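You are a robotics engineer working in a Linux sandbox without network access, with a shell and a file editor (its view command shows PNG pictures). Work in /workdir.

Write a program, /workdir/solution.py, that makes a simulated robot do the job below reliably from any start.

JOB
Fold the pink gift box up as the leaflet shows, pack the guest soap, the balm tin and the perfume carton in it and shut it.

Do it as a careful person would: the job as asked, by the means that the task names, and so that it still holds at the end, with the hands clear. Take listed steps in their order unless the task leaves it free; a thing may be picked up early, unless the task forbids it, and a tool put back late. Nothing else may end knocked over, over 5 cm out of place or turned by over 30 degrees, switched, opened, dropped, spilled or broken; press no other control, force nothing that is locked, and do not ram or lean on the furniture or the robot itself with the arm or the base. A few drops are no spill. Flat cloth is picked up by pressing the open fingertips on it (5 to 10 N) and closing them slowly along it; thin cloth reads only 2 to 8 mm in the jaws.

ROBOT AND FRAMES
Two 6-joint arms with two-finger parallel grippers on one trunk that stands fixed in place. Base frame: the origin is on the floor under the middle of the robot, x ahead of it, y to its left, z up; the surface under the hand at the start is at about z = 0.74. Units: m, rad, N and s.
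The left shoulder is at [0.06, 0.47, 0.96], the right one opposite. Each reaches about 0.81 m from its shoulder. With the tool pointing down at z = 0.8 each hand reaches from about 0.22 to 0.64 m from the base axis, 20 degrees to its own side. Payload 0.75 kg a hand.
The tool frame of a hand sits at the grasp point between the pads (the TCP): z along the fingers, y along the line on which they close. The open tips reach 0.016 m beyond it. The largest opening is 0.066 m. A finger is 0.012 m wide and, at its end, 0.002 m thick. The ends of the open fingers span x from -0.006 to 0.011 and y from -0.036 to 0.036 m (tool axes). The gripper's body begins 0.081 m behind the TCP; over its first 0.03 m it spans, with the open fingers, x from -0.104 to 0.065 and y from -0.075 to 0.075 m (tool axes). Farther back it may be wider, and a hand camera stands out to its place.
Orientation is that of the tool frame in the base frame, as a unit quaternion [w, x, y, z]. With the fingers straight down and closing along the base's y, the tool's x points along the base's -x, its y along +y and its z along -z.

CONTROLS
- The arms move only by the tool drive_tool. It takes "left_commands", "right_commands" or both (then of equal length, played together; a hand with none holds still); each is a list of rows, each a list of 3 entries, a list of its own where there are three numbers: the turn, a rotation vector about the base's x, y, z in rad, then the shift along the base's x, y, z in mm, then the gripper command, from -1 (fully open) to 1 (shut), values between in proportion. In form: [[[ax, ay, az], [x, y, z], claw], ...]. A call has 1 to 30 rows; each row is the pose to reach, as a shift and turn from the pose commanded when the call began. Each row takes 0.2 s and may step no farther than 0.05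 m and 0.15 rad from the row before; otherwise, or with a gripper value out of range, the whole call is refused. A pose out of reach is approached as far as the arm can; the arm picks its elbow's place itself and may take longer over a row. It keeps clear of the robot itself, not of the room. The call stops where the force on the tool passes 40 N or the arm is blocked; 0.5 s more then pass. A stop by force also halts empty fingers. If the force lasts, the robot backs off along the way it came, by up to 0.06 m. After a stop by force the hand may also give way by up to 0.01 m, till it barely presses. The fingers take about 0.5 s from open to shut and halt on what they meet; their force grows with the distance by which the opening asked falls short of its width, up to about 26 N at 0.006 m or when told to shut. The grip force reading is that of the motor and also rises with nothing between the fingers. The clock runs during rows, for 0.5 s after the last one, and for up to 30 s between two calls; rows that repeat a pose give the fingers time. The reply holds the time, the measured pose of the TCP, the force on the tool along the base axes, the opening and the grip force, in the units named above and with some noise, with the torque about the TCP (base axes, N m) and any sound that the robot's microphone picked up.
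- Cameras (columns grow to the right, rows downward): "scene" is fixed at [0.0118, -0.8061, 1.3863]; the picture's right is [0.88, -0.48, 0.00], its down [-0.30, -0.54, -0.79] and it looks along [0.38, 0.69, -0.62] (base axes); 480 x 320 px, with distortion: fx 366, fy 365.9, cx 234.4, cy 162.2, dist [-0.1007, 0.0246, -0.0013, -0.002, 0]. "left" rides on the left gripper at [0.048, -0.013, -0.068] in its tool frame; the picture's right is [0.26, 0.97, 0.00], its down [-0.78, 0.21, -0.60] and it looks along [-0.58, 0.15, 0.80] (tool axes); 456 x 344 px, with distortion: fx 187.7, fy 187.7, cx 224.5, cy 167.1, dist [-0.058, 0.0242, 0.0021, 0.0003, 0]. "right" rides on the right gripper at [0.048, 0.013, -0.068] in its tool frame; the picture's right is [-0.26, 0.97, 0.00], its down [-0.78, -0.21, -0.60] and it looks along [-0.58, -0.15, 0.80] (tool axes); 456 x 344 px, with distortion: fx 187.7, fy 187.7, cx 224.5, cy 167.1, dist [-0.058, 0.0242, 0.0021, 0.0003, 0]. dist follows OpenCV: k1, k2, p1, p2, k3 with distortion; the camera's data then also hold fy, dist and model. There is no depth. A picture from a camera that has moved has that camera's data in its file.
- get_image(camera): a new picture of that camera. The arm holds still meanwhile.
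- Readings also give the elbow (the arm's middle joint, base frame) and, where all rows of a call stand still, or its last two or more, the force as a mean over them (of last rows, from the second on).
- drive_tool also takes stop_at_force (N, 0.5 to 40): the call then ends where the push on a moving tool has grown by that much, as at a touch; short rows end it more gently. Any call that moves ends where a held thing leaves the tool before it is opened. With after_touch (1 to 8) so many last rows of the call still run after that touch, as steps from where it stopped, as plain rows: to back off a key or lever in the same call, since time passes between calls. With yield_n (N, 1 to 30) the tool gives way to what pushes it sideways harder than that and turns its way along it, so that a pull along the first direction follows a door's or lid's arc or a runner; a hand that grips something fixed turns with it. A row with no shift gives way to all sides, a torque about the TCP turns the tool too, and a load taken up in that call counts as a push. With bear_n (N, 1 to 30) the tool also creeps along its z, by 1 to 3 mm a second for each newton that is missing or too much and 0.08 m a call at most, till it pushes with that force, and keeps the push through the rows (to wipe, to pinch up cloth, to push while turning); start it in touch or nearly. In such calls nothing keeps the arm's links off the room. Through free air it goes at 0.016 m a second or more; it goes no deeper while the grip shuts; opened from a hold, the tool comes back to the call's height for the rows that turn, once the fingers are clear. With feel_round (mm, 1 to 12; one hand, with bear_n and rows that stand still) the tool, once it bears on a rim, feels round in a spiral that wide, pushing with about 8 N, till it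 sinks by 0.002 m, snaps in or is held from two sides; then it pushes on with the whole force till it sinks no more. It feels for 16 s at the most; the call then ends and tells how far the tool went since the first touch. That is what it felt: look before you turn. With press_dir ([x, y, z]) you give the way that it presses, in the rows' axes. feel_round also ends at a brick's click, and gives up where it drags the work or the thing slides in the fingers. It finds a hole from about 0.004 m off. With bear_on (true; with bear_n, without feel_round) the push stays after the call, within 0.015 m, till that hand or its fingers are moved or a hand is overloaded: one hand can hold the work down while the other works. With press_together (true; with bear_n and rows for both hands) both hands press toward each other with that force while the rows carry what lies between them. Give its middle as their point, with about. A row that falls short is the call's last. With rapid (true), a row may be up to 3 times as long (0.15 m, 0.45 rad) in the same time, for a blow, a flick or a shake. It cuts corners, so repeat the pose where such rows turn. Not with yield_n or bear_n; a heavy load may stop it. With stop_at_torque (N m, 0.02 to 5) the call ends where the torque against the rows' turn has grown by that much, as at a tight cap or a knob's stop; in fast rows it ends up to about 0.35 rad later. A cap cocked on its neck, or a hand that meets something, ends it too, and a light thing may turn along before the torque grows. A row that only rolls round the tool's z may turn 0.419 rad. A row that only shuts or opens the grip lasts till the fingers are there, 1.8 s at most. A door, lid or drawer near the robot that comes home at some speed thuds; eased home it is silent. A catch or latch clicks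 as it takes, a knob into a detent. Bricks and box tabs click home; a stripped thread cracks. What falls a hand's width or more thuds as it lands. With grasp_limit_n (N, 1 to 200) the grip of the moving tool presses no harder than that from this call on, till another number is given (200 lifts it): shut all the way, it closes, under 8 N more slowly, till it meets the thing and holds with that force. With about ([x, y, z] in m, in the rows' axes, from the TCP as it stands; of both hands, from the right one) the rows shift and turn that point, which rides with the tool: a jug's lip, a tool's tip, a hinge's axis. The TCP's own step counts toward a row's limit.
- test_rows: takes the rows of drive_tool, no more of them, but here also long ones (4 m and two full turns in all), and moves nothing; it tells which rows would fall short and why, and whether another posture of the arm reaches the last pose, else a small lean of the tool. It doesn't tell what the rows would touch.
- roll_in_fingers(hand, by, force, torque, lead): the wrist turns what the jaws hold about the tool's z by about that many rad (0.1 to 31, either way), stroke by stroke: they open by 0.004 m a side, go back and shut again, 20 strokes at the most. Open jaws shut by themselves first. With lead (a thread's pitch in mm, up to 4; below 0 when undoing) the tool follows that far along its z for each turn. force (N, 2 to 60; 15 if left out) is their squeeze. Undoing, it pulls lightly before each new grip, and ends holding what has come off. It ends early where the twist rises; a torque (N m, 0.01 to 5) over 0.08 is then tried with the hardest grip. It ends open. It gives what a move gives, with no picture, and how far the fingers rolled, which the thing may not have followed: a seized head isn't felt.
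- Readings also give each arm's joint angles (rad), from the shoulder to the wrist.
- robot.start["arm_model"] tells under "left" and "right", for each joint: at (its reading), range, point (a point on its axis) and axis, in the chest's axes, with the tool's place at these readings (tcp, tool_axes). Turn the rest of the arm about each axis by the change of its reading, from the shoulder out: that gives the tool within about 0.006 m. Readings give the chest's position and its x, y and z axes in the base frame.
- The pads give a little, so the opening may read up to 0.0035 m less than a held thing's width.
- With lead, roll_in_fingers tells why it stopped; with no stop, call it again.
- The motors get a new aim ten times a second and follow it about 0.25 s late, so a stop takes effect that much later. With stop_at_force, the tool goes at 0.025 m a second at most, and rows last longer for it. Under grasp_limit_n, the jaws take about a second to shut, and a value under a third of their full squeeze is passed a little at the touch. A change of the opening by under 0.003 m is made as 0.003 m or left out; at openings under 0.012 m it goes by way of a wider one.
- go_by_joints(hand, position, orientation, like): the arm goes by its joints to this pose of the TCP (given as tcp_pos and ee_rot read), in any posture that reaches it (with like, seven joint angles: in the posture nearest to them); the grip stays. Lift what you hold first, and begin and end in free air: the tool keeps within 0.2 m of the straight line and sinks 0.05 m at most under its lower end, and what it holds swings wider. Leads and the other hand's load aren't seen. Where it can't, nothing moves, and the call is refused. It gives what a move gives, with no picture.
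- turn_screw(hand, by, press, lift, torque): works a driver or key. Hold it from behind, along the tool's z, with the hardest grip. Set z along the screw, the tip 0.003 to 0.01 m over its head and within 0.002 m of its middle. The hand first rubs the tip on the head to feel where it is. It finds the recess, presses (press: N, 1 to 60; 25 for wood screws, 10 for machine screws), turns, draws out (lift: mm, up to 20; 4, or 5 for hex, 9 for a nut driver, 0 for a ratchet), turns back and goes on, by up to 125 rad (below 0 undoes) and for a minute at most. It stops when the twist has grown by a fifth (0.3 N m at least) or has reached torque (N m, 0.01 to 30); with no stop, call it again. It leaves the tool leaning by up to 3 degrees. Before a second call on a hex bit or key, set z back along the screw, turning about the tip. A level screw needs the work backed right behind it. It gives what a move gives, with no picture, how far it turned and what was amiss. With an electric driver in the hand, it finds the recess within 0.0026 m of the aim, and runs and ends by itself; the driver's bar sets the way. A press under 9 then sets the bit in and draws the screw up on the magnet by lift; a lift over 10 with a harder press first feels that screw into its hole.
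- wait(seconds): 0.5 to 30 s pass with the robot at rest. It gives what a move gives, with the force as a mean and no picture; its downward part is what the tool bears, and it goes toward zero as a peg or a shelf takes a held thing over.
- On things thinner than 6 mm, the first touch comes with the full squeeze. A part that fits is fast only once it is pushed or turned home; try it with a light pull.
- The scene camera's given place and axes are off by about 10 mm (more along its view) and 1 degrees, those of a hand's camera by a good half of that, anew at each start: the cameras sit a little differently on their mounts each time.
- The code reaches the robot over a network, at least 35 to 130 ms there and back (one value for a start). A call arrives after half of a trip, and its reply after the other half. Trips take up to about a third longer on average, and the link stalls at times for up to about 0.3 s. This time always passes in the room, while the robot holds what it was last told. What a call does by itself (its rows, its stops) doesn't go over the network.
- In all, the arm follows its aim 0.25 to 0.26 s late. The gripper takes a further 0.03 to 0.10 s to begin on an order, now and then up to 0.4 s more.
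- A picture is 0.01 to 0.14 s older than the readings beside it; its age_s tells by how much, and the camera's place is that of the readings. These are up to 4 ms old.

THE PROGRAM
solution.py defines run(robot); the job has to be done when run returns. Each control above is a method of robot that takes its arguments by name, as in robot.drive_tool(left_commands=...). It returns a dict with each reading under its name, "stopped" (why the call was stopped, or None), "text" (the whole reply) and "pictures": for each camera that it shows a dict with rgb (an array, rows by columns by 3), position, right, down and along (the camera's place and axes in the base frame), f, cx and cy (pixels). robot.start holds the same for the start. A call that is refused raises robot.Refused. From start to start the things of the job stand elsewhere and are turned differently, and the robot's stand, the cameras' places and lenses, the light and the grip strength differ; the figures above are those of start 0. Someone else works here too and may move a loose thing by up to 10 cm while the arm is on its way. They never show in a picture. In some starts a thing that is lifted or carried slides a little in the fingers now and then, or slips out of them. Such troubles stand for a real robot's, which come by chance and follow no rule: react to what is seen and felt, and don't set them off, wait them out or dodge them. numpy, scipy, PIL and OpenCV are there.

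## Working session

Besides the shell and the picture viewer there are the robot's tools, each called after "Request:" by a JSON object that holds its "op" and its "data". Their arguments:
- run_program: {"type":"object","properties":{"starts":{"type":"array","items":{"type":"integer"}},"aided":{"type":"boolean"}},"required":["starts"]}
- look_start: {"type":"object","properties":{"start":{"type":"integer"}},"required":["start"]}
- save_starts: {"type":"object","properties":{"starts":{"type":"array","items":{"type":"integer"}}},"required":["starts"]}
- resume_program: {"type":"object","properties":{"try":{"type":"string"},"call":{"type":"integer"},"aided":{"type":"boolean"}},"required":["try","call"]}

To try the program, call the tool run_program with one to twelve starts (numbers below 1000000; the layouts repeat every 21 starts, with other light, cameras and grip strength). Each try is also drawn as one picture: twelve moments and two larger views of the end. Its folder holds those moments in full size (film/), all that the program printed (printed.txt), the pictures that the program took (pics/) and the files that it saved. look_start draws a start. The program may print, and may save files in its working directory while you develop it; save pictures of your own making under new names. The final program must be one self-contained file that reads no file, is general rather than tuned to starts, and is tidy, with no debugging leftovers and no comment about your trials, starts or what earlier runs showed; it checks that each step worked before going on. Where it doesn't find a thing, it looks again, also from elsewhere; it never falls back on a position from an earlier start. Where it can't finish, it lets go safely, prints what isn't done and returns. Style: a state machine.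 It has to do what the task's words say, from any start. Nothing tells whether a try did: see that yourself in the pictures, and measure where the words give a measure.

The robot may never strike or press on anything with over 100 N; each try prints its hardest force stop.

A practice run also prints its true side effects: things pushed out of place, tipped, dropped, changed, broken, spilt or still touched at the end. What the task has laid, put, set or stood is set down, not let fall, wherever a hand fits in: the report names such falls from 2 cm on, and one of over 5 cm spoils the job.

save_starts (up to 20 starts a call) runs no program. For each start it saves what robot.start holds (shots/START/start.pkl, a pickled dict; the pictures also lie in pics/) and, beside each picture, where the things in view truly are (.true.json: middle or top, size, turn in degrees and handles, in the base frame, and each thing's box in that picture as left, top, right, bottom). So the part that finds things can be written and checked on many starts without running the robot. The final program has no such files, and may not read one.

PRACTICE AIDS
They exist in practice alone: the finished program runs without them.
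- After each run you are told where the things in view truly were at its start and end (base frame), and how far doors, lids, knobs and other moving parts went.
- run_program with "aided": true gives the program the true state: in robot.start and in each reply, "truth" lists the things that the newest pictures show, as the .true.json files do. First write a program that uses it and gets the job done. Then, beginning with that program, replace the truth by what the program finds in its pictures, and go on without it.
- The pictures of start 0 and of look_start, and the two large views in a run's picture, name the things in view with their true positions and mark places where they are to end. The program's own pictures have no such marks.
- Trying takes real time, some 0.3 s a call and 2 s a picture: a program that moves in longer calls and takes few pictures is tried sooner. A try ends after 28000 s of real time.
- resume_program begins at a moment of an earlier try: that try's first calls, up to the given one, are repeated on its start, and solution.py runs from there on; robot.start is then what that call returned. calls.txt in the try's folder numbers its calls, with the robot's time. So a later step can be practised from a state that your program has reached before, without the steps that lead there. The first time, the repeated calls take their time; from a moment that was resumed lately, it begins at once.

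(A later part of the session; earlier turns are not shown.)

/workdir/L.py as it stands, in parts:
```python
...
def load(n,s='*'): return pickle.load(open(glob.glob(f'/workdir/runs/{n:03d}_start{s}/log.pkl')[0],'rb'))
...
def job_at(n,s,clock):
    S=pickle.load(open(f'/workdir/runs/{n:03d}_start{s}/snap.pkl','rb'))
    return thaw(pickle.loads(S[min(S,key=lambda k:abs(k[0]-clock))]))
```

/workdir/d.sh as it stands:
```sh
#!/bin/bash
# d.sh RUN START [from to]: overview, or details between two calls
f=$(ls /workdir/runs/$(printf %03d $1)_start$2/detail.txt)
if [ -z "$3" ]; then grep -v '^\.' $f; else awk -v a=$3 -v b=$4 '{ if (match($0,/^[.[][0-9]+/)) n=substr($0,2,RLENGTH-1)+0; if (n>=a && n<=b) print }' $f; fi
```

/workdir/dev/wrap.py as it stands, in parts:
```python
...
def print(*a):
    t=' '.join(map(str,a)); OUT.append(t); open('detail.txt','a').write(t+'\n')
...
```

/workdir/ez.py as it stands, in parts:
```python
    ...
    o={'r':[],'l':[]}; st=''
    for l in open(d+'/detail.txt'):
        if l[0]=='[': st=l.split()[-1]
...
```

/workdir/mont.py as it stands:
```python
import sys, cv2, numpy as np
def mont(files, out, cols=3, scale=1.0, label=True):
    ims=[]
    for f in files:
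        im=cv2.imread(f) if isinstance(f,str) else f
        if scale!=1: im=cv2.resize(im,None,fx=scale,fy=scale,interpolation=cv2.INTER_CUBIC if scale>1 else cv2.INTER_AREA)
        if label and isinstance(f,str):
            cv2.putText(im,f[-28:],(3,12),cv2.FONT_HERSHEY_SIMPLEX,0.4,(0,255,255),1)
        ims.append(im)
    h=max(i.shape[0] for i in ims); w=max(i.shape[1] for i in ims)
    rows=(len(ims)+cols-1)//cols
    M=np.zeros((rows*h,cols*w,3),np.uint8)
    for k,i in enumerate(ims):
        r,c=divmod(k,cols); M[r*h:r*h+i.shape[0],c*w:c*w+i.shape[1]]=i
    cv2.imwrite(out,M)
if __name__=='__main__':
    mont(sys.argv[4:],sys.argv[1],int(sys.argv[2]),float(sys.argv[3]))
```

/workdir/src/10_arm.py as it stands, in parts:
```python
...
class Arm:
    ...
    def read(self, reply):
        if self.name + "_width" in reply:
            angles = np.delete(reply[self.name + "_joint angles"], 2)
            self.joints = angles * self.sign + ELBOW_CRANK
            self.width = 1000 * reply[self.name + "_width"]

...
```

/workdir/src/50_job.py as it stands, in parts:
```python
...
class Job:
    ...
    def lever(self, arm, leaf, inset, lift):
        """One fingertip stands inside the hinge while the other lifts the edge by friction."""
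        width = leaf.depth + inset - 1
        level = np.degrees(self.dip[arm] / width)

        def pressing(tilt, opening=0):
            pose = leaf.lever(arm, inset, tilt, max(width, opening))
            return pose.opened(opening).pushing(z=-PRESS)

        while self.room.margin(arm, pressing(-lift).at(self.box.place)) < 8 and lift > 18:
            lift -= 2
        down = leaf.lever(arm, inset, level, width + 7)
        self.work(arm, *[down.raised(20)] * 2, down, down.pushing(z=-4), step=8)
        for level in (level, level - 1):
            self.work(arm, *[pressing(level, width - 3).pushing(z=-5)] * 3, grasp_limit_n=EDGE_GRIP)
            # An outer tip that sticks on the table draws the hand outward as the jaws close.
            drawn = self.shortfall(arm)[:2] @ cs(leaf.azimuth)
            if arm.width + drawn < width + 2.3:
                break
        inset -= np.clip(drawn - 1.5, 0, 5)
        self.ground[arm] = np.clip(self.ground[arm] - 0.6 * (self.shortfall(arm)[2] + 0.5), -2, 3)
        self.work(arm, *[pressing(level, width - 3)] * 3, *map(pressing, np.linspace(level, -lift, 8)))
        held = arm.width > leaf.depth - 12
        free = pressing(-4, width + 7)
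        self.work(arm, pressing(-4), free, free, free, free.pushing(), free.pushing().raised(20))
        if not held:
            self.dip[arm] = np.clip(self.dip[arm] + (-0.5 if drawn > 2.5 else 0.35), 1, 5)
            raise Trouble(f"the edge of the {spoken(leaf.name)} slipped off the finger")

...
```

```bash
cd /workdir && ./d.sh 58 15 30 100 | grep -E 'GIFT|pick|Trouble|put' | cut -c1-130
```

```text
  GIFT guest soap [545.6 140.8 -63.2] [-7.4 -0.2 -0.2]
  GIFT perfume carton [ 459.4 -250.6   68.5] [-3.6 -0.6 -1.5]
  GIFT balm tin [446.4 202.8  27.5] [-7.6 -1.2 49.5]
.32 pick:1522 l[-225. 137.3 77.6] e[-0.5 -1. -0.2] w66.1 |
  GIFT guest soap [550.1 142.5 -62.5] [-2.9  1.5  0.5]
.34 pick:1532 l[-229.3 140. 6.4] e[-1. -1.2 -1.4] w59.8 |
.35 pick:1533 l[-228.5 141.4 6.1] e[-0.2 0.2 -1.6] w55.6 |
Trouble at 'clear': the guest soap isn't in the fingers
.44 pick:1522 l[-230.2 139.9 77.1] e[-0.9 0.3 -0.6] w65.8 |
  GIFT guest soap [550.4 142.2 -62.5] [-2.6  1.2  0.5]
.46 pick:1532 l[-229.5 139.3 6.3] e[-0.3 -0.7 -1.4] w59.8 |
.47 pick:1533 l[-227.6 139.7 6. ] e[1.6 -0.4 -1.8] w47.3 |
Trouble at 'clear': the guest soap isn't in the fingers
.56 pick:1522 l[-228.5 139.3 77.1] e[0.5 -0.6 -0.6] w66.1 |
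  GIFT guest soap [550.3 142.7 -62.5] [-2.7  1.7  0.5]
.58 pick:1532 l[-229.4 139. 7.1] e[0. -0.5 -0.6] w59.8 |
.59 pick:1533 l[-228.2 139.2 5.9] e[1.2 -0.3 -1.9] w41.6 |
.60 put:1544 l[-349.7 147.6 15.4] e[-2. -2. -6.4] w41.6 |
  GIFT guest soap [621.5 242.5  90.5] [-2.5  0.5  1.5]
.66 pick:1522 r[155.3 269.5 78.2] e[-0.8 1.8 0.5] w66.1 |
  GIFT perfume carton [ 461.1 -246.5   70.8] [-1.9  3.5  0.8]
.68 pick:1532 r[151.5 266. 7.2] e[-0.1 -0.9 -0.5] w52.2 |
.69 pick:1533 r[151.2 265.6 6.3] e[-0.4 -1.3 -1.5] w33.6 |
.70 put:1544 r[146.9 332.8 21.5] e[-0.3 0.5 -0.2] w33.6 |
  GIFT perfume carton [ 520.2 -279.9  -44.8] [-2.8  6.1  1.2]
.76 pick:1522 l[-222.5 22.3 78.8] e[1.4 1.3 1.1] w65.5 |
  GIFT balm tin [450.4 202.6  15.5] [-3.6 -1.4 37.5]
.78 pick:1532 l[-226.8 23.9 6.5] e[-1. -0.7 -1.3] w61.6 |
.79 pick:1533 l[-230. 22.1 5. ] e[-4.2 -2.5 -2.8] w0.0 |
Trouble at 'clear': the balm tin isn't in the fingers
.88 pick:1522 l[-227.3 24.6 78.4] e[-1.2 -0.1 0.6] w66.1 |
  GIFT balm tin [490.4 258.1  11. ] [-4.6  2.1 34. ]
.90 pick:1522 l[-296.7 29.8 77.3] e[-1.8 -0.3 -0.4] w66.1 |
  GIFT balm tin [491.6 256.1  20. ] [-3.4  0.1 43. ]
.92 pick:1532 l[-293.2 30.1 6. ] e[0.7 -1.9 -1.8] w63.0 |
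.93 pick:1533 l[-293.6 31. 5.6] e[0.2 -1.1 -2.1] w43.4 |
.94 put:1544 l[-364.9 23. 21.7] e[-0.7 0.2 -0. ] w43.4 |
  GIFT balm tin None 
  GIFT balm tin [517.5 322.3   0.5] [-6.5  2.3  4.5]
```

```bash
cd /workdir && cat > t.py <<'EOF'
from L import *
for n in (57,58):
  for d in sorted(glob.glob(f'runs/{n:03d}_start*/snap.pkl')):
    s=int(d.split('start')[1].split('/')[0]); j=job_at(n,s,300); st=j.stages[-2]
    print(n,s,st.lean,st.box.place,open(d.replace('snap.pkl','detail.txt')).read().count('slipped off'),np.degrees(j.right.offset),np.degrees(j.left.offset))
L=load(58,13)
for i in (352,353,354,366,367,368,378,379,380,381,382,383,384,385,386,404,405,406,417,418,419,420):
    r=L[i]['r']
    if 'left_width' in r: print(i,r['clock'],[round((1-x[2])*33) for x in L[i]['k'].get('left_commands',[])],r['left_width'],r['left_finger_force'],r['left_wrist_force'])
EOF
python3 t.py
```

```text
57 1 -12 [290.   0. -90.] 0 [ 1.7  0.2  0.1 -4.   0.3 -0.6] [ 1.1 -0.6  0.3 -2.6  2.4 -2.3]
57 14 0 [450. -45.  90.] 0 [-0.8 -0.3  0.6  0.4  1.5 -0.9] [ 0.6 -0.7  0.7 -3.1 -1.4 -2. ]
57 26 -12 [290.   0. -90.] 0 [ 0.6 -0.4  0.6 -2.4 -0.6 -2.1] [-0.5 -0.2  0.4 -0.7 -2.4 -3.4]
57 27 -25 [340.   0. -90.] 0 [-1.1 -0.1  0.5  1.2  3.   3.1] [-1.3 -0.2  0.1  0.9 -0.3 -2.4]
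57 30 -25 [340.   0. -90.] 0 [ 1.3 -0.2  0.5 -4.2  0.6  2.2] [-0.9 -0.2  0.1  0.3 -1.   1.8]
57 37 -25 [330.   0. -90.] 0 [-0.  -0.9  1.1 -0.4 -0.4 -1.1] [ 1.5 -0.6  0.3 -4.7  0.2 -4. ]
57 40 0 [450.   0.  90.] 0 [-0.2 -0.8  0.8 -0.2 -1.8  0.4] [-0.2  0.1 -0.3 -0.4 -2.9  0.9]
57 8 0 [450.  30.  90.] 0 [-1.3 -0.7  0.6  4.7 -1.3  2. ] [ 1.9 -0.9  1.1 -3.   1.4  0.4]
58 12 -25 [300.   0. -90.] 1 [ 0.6 -0.3  0.3 -2.1  2.5  0.9] [ 1.  -0.5  0.7 -3.8  0.7 -2.3]
58 13 -25 [340.   0. -90.] 5 [ 0.6  0.   0.6 -2.3  2.   2. ] [-1.9 -0.1  0.5  4.   0.4  0.4]
58 18 -25 [340.   0. -90.] 0 [-1.9 -0.7  0.6  4.5  2.6 -1.3] [ 1.  -0.5 -0.1 -3.4  1.9  3.9]
58 2 -12 [290.   0. -90.] 0 [ 0.4  0.   0.   1.  -3.7 -0.2] [ 0.6 -0.3  0.3  0.3  0.1 -0.8]
58 20 -25 [340.   0. -90.] 0 [ 1.2 -0.2  0.4 -1.4 -2.4  1.2] [ 0.1 -0.5  0.5  0.7  0.1  1.3]
58 27 -25 [340.   0. -90.] 0 [-1.1 -0.2  0.6  1.2  2.9  3.1] [-1.4 -0.2  0.   0.8 -0.3 -2.5]
58 5 -12 [290.   0. -90.] 0 [ 0.7 -0.5  0.8 -2.7 -0.9 -1.8] [-0.5 -0.2  0.3 -0.8 -2.3 -3.5]
58 6 -25 [330.   0. -90.] 1 [-1.1 -0.3  0.5  1.   2.6  3.2] [-1.3 -0.3  0.   1.1 -0.4 -2.9]
58 9 -25 [340.   0. -90.] 0 [ 1.3 -0.3  0.5 -4.3  0.5  2.3] [-1.  -0.3  0.2  0.4 -1.2  1.7]
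352 823.2 [43, 43, 43, 43, 43, 43, 43, 43, 43, 43, 43, 46] 0.0458 0.0 [-3.9, 4.1, 10.4]
353 825.0 [46, 36, 36] 0.0374 3.7 [-6.1, 6.9, 10.0]
354 829.0 [36, 36, 36, 36, 36, 36, 36, 36, 0, 0, 0, 0, 0, 0, 0] 0.0182 0.0 [7.1, -6.5, 18.5]
366 857.2 [43, 43, 43, 43, 43, 43, 43, 43, 43, 43, 43, 46] 0.0451 0.0 [-3.3, 3.8, 10.4]
367 859.0 [46, 36, 36] 0.0365 2.5 [-7.7, 7.1, 13.2]
368 863.4 [36, 36, 36, 36, 36, 36, 36, 36, 0, 0, 0, 0, 0, 0, 0] 0.0083 0.1 [5.0, -5.2, 17.1]
378 888.7 [] 0.0659 0.0 [-5.2, 5.7, 0.8]
379 891.0 [66, 61, 56, 51, 45, 40, 35, 30] 0.0304 0.1 [-7.3, 7.8, 0.2]
381 893.9 [30, 30, 30, 30, 0, 0] 0.0019 26.0 [1.6, -1.9, 3.8]
382 895.5 [0, 0, 0, 0] 0.0019 25.2 [8.5, -9.7, -6.0]
383 897.7 [0, 0, 30, 30, 30, 30] 0.0298 0.1 [1.2, -0.3, -5.2]
384 901.0 [30, 30, 30, 35, 40, 45, 51, 56, 61, 66, 66, 66, 66] 0.0659 0.0 [7.8, -6.1, -0.6]
404 943.9 [43, 43, 43, 43, 43, 43, 43, 43, 43, 43, 43, 46] 0.0454 0.0 [-1.2, 2.2, 11.5]
405 946.2 [46, 36, 36] 0.0374 0.6 [-5.9, 5.1, 10.6]
406 950.1 [36, 36, 36, 36, 36, 36, 36, 36, 0, 0, 0, 0, 0, 0, 0] 0.0202 0.2 [-2.9, 3.1, 20.9]
418 977.9 [43, 43, 43, 43, 43, 43, 43, 43, 43, 43, 43, 46] 0.0448 0.0 [-0.2, 0.6, 8.1]
419 979.9 [46, 36, 36] 0.0371 2.7 [-11.2, 10.0, 12.7]
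420 983.7 [36, 36, 36, 36, 36, 36, 36, 36, 0, 0, 0, 0, 0, 0, 0] 0.0224 0.0 [-1.5, 3.7, 19.6]
```

```bash
cd /workdir && wc -l src/*.py && cat src/00_head.py src/10_arm.py
```

```text
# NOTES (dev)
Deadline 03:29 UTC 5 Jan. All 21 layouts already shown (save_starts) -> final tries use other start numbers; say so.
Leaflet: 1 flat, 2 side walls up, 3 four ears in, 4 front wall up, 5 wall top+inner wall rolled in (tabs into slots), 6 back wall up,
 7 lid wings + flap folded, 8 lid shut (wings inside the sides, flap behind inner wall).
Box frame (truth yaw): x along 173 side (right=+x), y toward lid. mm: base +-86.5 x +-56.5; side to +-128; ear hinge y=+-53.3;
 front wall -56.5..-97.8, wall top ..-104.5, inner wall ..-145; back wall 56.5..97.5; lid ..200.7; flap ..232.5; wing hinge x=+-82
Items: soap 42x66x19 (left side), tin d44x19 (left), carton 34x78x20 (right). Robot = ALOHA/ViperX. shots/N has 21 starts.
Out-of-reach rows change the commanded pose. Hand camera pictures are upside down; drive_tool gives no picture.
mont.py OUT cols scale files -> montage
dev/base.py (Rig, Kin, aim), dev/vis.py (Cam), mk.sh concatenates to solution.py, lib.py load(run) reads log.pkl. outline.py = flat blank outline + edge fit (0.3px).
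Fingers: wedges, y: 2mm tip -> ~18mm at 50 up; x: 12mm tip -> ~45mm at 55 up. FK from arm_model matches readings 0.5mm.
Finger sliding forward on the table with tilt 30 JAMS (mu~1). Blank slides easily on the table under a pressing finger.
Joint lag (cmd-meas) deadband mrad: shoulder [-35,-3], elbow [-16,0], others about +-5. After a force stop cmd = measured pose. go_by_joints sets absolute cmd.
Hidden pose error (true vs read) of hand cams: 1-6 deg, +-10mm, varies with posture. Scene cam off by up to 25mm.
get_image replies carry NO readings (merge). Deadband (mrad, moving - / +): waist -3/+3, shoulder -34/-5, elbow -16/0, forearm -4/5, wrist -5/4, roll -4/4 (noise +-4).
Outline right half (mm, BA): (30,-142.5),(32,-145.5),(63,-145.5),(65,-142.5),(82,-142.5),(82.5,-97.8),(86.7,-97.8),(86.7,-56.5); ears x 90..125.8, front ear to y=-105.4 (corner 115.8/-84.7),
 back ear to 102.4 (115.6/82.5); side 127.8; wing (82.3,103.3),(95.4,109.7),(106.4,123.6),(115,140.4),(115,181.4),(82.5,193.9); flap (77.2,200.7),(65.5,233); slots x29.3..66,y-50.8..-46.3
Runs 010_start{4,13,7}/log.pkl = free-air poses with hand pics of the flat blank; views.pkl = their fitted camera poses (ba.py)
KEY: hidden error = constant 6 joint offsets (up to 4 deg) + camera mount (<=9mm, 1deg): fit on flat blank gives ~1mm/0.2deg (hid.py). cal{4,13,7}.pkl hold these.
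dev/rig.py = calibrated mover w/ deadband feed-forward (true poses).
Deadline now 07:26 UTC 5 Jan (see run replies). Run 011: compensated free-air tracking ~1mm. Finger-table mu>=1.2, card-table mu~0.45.
Arm stiffness: radial 3-4 N/mm, vertical ~1, tangential (waist) 0.2 -> use force feed-forward dq=K^-1 J^T F. Side wall lifted by edge friction to 8deg then slipped (push too weak/sideways).
  108 src/00_head.py
  221 src/10_arm.py
  131 src/20_model.py
  387 src/30_vision.py
   58 src/40_plan.py
  179 src/45_poses.py
  167 src/47_stages.py
  717 src/50_job.py
 1968 total
"""Fold a flat gift box, pack three gifts in it and shut it, with two arms.

Lengths are in mm, forces in N and angles in degrees, except joint angles (rad).
The world frame is the robot's base frame raised to the table top. The box frame has
its origin under the middle of the box's floor, x along the long side and y toward the lid.
"""
from collections import Counter, namedtuple
from contextlib import suppress
from itertools import product

import cv2
import numpy as np
from numpy.linalg import norm
from scipy.ndimage import map_coordinates
from scipy.spatial import ConvexHull, cKDTree
from scipy.spatial.transform import Rotation


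class Trouble(Exception):
    """A step went wrong; it can be tried again after a new look."""


class GiveUp(Exception):
    """The job can't be finished."""


# ---------------------------------------------------------------- geometry

def V(*values):
    return np.array(values, float)


ZERO, UP = V(0, 0, 0), V(0, 0, 1)
TABLE = V(0, 0, 740)


def cs(degrees):
    return np.cos(np.radians(degrees)), np.sin(np.radians(degrees))


def wrap(degrees, period=360):
    return (degrees + period / 2) % period - period / 2


def unit(v):
    return v / (norm(v, axis=-1, keepdims=True) + 1e-9)


def about(axis, radians):
    """Rotation matrices about the x (0), y (1) or z (2) axis."""
    i, j = (axis + 1) % 3, (axis + 2) % 3
    R = np.zeros(np.shape(radians) + (3, 3))
    R[..., axis, axis] = 1
    R[..., i, i] = R[..., j, j] = np.cos(radians)
    R[..., j, i] = np.sin(radians)
    R[..., i, j] = -R[..., j, i]
    return R


def Ry(degrees):
    return about(1, np.radians(degrees))


def Rz(degrees):
    return about(2, np.radians(degrees))


def rot(vector):
    return cv2.Rodrigues(np.asarray(vector, float))[0]


def rotvec(R):
    return Rotation.from_matrix(R).as_rotvec()


def aim(azimuth, tilt, roll=0):
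    """Tool axes with the fingers tilted from straight down toward an azimuth."""
    return Rz(azimuth) @ Ry(180 - tilt) @ Rz(roll)


def placed(points, place):
    """Points of a thing in the world when it stands at (x, y, yaw); place may be many."""
    place = np.asarray(place, float)
    return points @ Rz(-place[..., 2]) + (place * V(1, 1, 0))[..., None, :]


class Pose(namedtuple("Pose", "p R width force", defaults=(0, ZERO))):
    """A hand's position, axes, opening and the force that its fingertips exert."""

    def at(self, place):
        """This pose, given in the frame of a thing, when the thing stands at (x, y, yaw)."""
        place = np.asarray(place, float)
        R = Rz(place[..., 2])
        return Pose(R @ self.p + place * V(1, 1, 0), R @ self.R, self.width, R @ self.force)

    def shifted(self, shift):
        return self._replace(p=self.p + shift)

    def raised(self, height):
        return self.shifted(height * UP)

    def opened(self, width):
        return self._replace(width=width)

    def pushing(self, x=0, y=0, z=0):
        return self._replace(force=V(x, y, z))


# ---------------------------------------------------------------- arms

UPPER_ARM, FOREARM, HAND = 305.9, 300.0, 199.7
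ELBOW_CRANK = V(0, 0.196, -0.196, 0, 0, 0)
JOINT_RANGE = V((-3.0, -1.6, 0.1, -3.0, 0.12, -3.0), (3.0, 1.39, 2.85, 3.0, 2.18, 3.0))
STIFFNESS = V(50, 280, 280, 60, 120, 25) * 1000        # N mm per rad
# How far each joint must be commanded past its aim when it moves down or up.
LAG = V((-3, -33, -16, -4, -5, -4), (3, -4.5, 0, 4, 4, 4)) / 1000
FULL_OPEN, JAW_STEP, TIP = 66, 3.1, 16.5

Row = namedtuple("Row", "joints width force")
Order = namedtuple("Order", "joints width row")


class Arm:
    """Kinematics, calibration and commanded state of one arm."""

    def __init__(self, name, start):
        self.name = name
        self.side = side = 1 if name == "right" else -1
        self.shoulder = V(60, -470 * side, 960) - TABLE
        self.sign = V(side, 1, 1, side, 1, side)
        self.offset = np.zeros(6)               # true joint angles less their readings
        self.mount_error = np.zeros(6)          # the camera's turn and shift on the hand
        w, x, y, z = start[name + "_ee_rot"]
        R = Rotation.from_quat([x, y, z, w]).as_matrix()
        eye, axes = camera_pose(start["pictures"][name])
        self.mount = R.T @ (eye + TABLE - 1000 * V(*start[name + "_tcp_pos"])), R.T @ axes
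        self.read(start)
        self.jaws = self.width
        self.restart(self.joints)

    def read(self, reply):
        if self.name + "_width" in reply:
            angles = np.delete(reply[self.name + "_joint angles"], 2)
            self.joints = angles * self.sign + ELBOW_CRANK
            self.width = 1000 * reply[self.name + "_width"]

    def restart(self, joints):
        self.row = Row(joints, self.jaws, ZERO)
        self.sent, self.lag = joints, np.zeros(6)

    def chain(self, q):
        """Elbow, wrist, tool position, tool axes and joint axes at the angles q."""
        q = np.moveaxis(q, -1, 0)
        upper = about(2, q[0]) @ about(1, q[1])
        fore = upper @ about(1, q[2]) @ about(2, q[3])
        R = fore @ about(1, q[4]) @ about(2, q[5])
        elbow = self.shoulder + UPPER_ARM * upper[..., 2]
        wrist = elbow + FOREARM * fore[..., 2]
        axes = UP, upper[..., 1], upper[..., 1], fore[..., 2], fore[..., 1], R[..., 2]
        return elbow, wrist, wrist + HAND * R[..., 2], R, axes

    def nominal(self, joints):
        return self.chain(joints)[2:4]

    def pose(self):
        """Where the hand truly is."""
        return Pose(*self.nominal(self.joints + self.offset), self.width)

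    def goal(self):
        """Where the hand was last told to be, without the force."""
        return Pose(*self.nominal(self.row.joints + self.offset), self.row.width)

    def eye_in_hand(self, error):
        return self.mount[0] + error[3:], rot(np.radians(error[:3])) @ self.mount[1]

    def eye(self, joints):
        """True place and axes of the hand's camera at these readings."""
        p, R = self.nominal(joints + self.offset)
        eye, axes = self.eye_in_hand(self.mount_error)
        return p + R @ eye, R @ axes

    def solve(self, p, R):
        """Readings at which the tool truly has this pose, and their room (rad) to the limits."""
        x, y, z = np.moveaxis(p - HAND * R[..., 2] - self.shoulder, -1, 0)
        c = (x * x + y * y + z * z - UPPER_ARM ** 2 - FOREARM ** 2) / (2 * UPPER_ARM * FOREARM)
        waist, elbow = np.arctan2(y, x), np.arccos(np.clip(c, -1, 1))
        shoulder = np.arctan2(np.hypot(x, y), z) - np.arctan2(
            FOREARM * np.sin(elbow), UPPER_ARM + FOREARM * np.cos(elbow))
        M = about(1, -shoulder - elbow) @ about(2, -waist) @ R
        q = np.stack([waist, shoulder, elbow, np.arctan2(M[..., 1, 2], M[..., 0, 2]),
                      np.arccos(np.clip(M[..., 2, 2], -1, 1)),
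                      np.arctan2(M[..., 2, 1], -M[..., 2, 0])], -1) - self.offset
        room = np.minimum(q - JOINT_RANGE[0], JOINT_RANGE[1] - q).min(-1)
        return q, np.minimum(room, 0.99 - c)

    def loaded(self, row):
        """The joint aims at which the soft joints exert the row's force."""
        elbow, wrist, p, R, axes = self.chain(row.joints + self.offset)
        pivots = V(self.shoulder, self.shoulder, elbow, wrist, wrist, wrist)
        return row.joints + np.cross(axes, p + TIP * R[:, 2] - pivots) @ row.force / STIFFNESS

    def pace(self, way, step):
        """How many rows each leg of a way takes."""
        way = [self.goal()._replace(force=self.row.force), *way]
        return [1 + int(max(norm(b.p - a.p) / step, norm(b.force - a.force) / 4,
                            norm(rotvec(b.R @ a.R.T)) / 0.1,
                            np.abs(self.solve(b.p, b.R)[0] - self.solve(a.p, a.R)[0]).max() / 0.2))
                for a, b in zip(way, way[1:])]

    def rows(self, way, counts):
        """Rows that take the tool in straight lines through the poses."""
        rows, start = [self.row], self.goal()
        for pose, count in zip(way, counts):
            last, end = rows[-1], self.solve(pose.p, pose.R)[0]
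            for t in np.arange(1, count + 1) / count:
                R = self.nominal(last.joints + (end - last.joints) * t + self.offset)[1]
                joints, room = self.solve(start.p + (pose.p - start.p) * t, R)
                if room < 0:
                    raise Trouble(f"the {self.name} hand can't reach {pose.p.round()}")
                rows.append(Row(joints, last.width + (pose.width - last.width) * t,
                                last.force + (pose.force - last.force) * t))
            start = pose
        return rows[1:]

    def orders(self, rows):
        """What to send so that the arm follows the rows in spite of its friction.

        The jaws are quicker than the arm, so their orders come a row late; they
        also make no step that is smaller than JAW_STEP.
        """
        orders, width, before = [], self.jaws, self.row
        for row in rows:
            target = self.loaded(row)
            change = target - self.loaded(before)
            self.lag = np.where(change > 3e-4, LAG[1], np.where(change < -3e-4, LAG[0], self.lag))
            rest = abs(before.width - rows[-1].width)
            if len(orders) == len(rows) - 1:
                width = row.width
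            elif abs(before.width - width) > JAW_STEP and not 1e-6 < rest < JAW_STEP:
                width = before.width
            orders.append(Order(target + self.lag, width, row))
            before = row
        return orders

    def shift(self, start, end):
        """Turn and shift of the tool between two sets of commanded angles."""
        (p0, R0), (p1, R1) = self.nominal(start), self.nominal(end)
        return rotvec(R1 @ R0.T), p1 - p0


class Rig:
    """Moves the arms to true poses and takes pictures."""

    def __init__(self, robot):
        self.robot, self.clicks = robot, 0
        self.right, self.left = self.arms = Arm("right", robot.start), Arm("left", robot.start)

    def call(self, tool, **arguments):
        try:
            reply = getattr(self.robot, tool)(**arguments)
        except self.robot.Refused as refusal:
            raise Trouble(f"{tool} was refused: {refusal}") from None
        for arm in self.arms:
            arm.read(reply)
        self.clicks += str(reply.get("heard")).count("click")
        return reply

    def picture(self, arm=None):
        name = arm.name if arm else "scene"
        return View(self.call("get_image", camera=name)["pictures"][name], arm)

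    def command(self, arm, joints):
        """Set the arm's commanded pose outright."""
        p, R = arm.nominal(joints)
        x, y, z, w = Rotation.from_matrix(R).as_quat().tolist()
        self.call("go_by_joints", hand=arm.name, position=((p + TABLE) / 1000).tolist(),
                  orientation=[w, x, y, z],
                  like=np.insert((joints - ELBOW_CRANK) * arm.sign, 2, 0).tolist())
        arm.sent = joints

    def jump(self, arm, pose):
        self.command(arm, arm.solve(pose.p, pose.R)[0])
        arm.restart(arm.sent)

    def move(self, ways, step=25, abreast=False, carrying=False, **options):
        """Take each arm of ways through its poses, by step mm a row; abreast, pose by pose."""
        paces = {arm: arm.pace(way, step) for arm, way in ways.items()}
        rows = {arm: arm.rows(way, np.max([*paces.values()], 0) if abreast else paces[arm])
                for arm, way in ways.items()}
        count = max(map(len, rows.values()))
        orders = {arm: arm.orders(r + r[-1:] * (count - len(r))) for arm, r in rows.items()}
        queue, last = [], {arm: arm.sent for arm in ways}
        for i in range(count):
            shifts = [arm.shift(last[arm], orders[arm][i].joints) for arm in ways]
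            parts = 1 + int(max(max(norm(turn) / 0.14, norm(way) / 46) for turn, way in shifts))
            for t in np.arange(1, parts + 1) / parts:
                queue.append({arm: o[i]._replace(joints=last[arm] + (o[i].joints - last[arm]) * t)
                              for arm, o in orders.items()})
            last = {arm: orders[arm][i].joints for arm in ways}
        while queue:
            del queue[:self.send(queue[:30], carrying, options)]

    def send(self, queue, carrying, options):
        """Play up to 30 rows; tell how many of them were played."""
        arms = list(queue[0])
        commands = {
            arm.name + "_commands": [
                [v.tolist() for v in arm.shift(arm.sent, orders[arm].joints)]
                + [float(np.clip(1 - 2 * orders[arm].width / FULL_OPEN, -1, 1))]
                for orders in queue]
            for arm in arms}
        reply = self.call("drive_tool", **commands, **options)
        stop = reply["stopped"] or next((key for key in reply if "out of reach" in key), "")
        slipped = "held thing" in stop
        played = len(queue)
        if stop:
            played = min(played, next((int(w) for w in stop.split() if w.isdigit()), played)) or 1
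        for arm in arms:
            arm.sent, arm.jaws, arm.row = queue[played - 1][arm]
            if slipped:
                self.command(arm, arm.sent)
        if stop and not slipped:
            for arm in self.arms if "force" in stop else arms:
                arm.restart(arm.joints)
        if stop and (carrying or not slipped):
            raise Trouble(stop)
        return played
```

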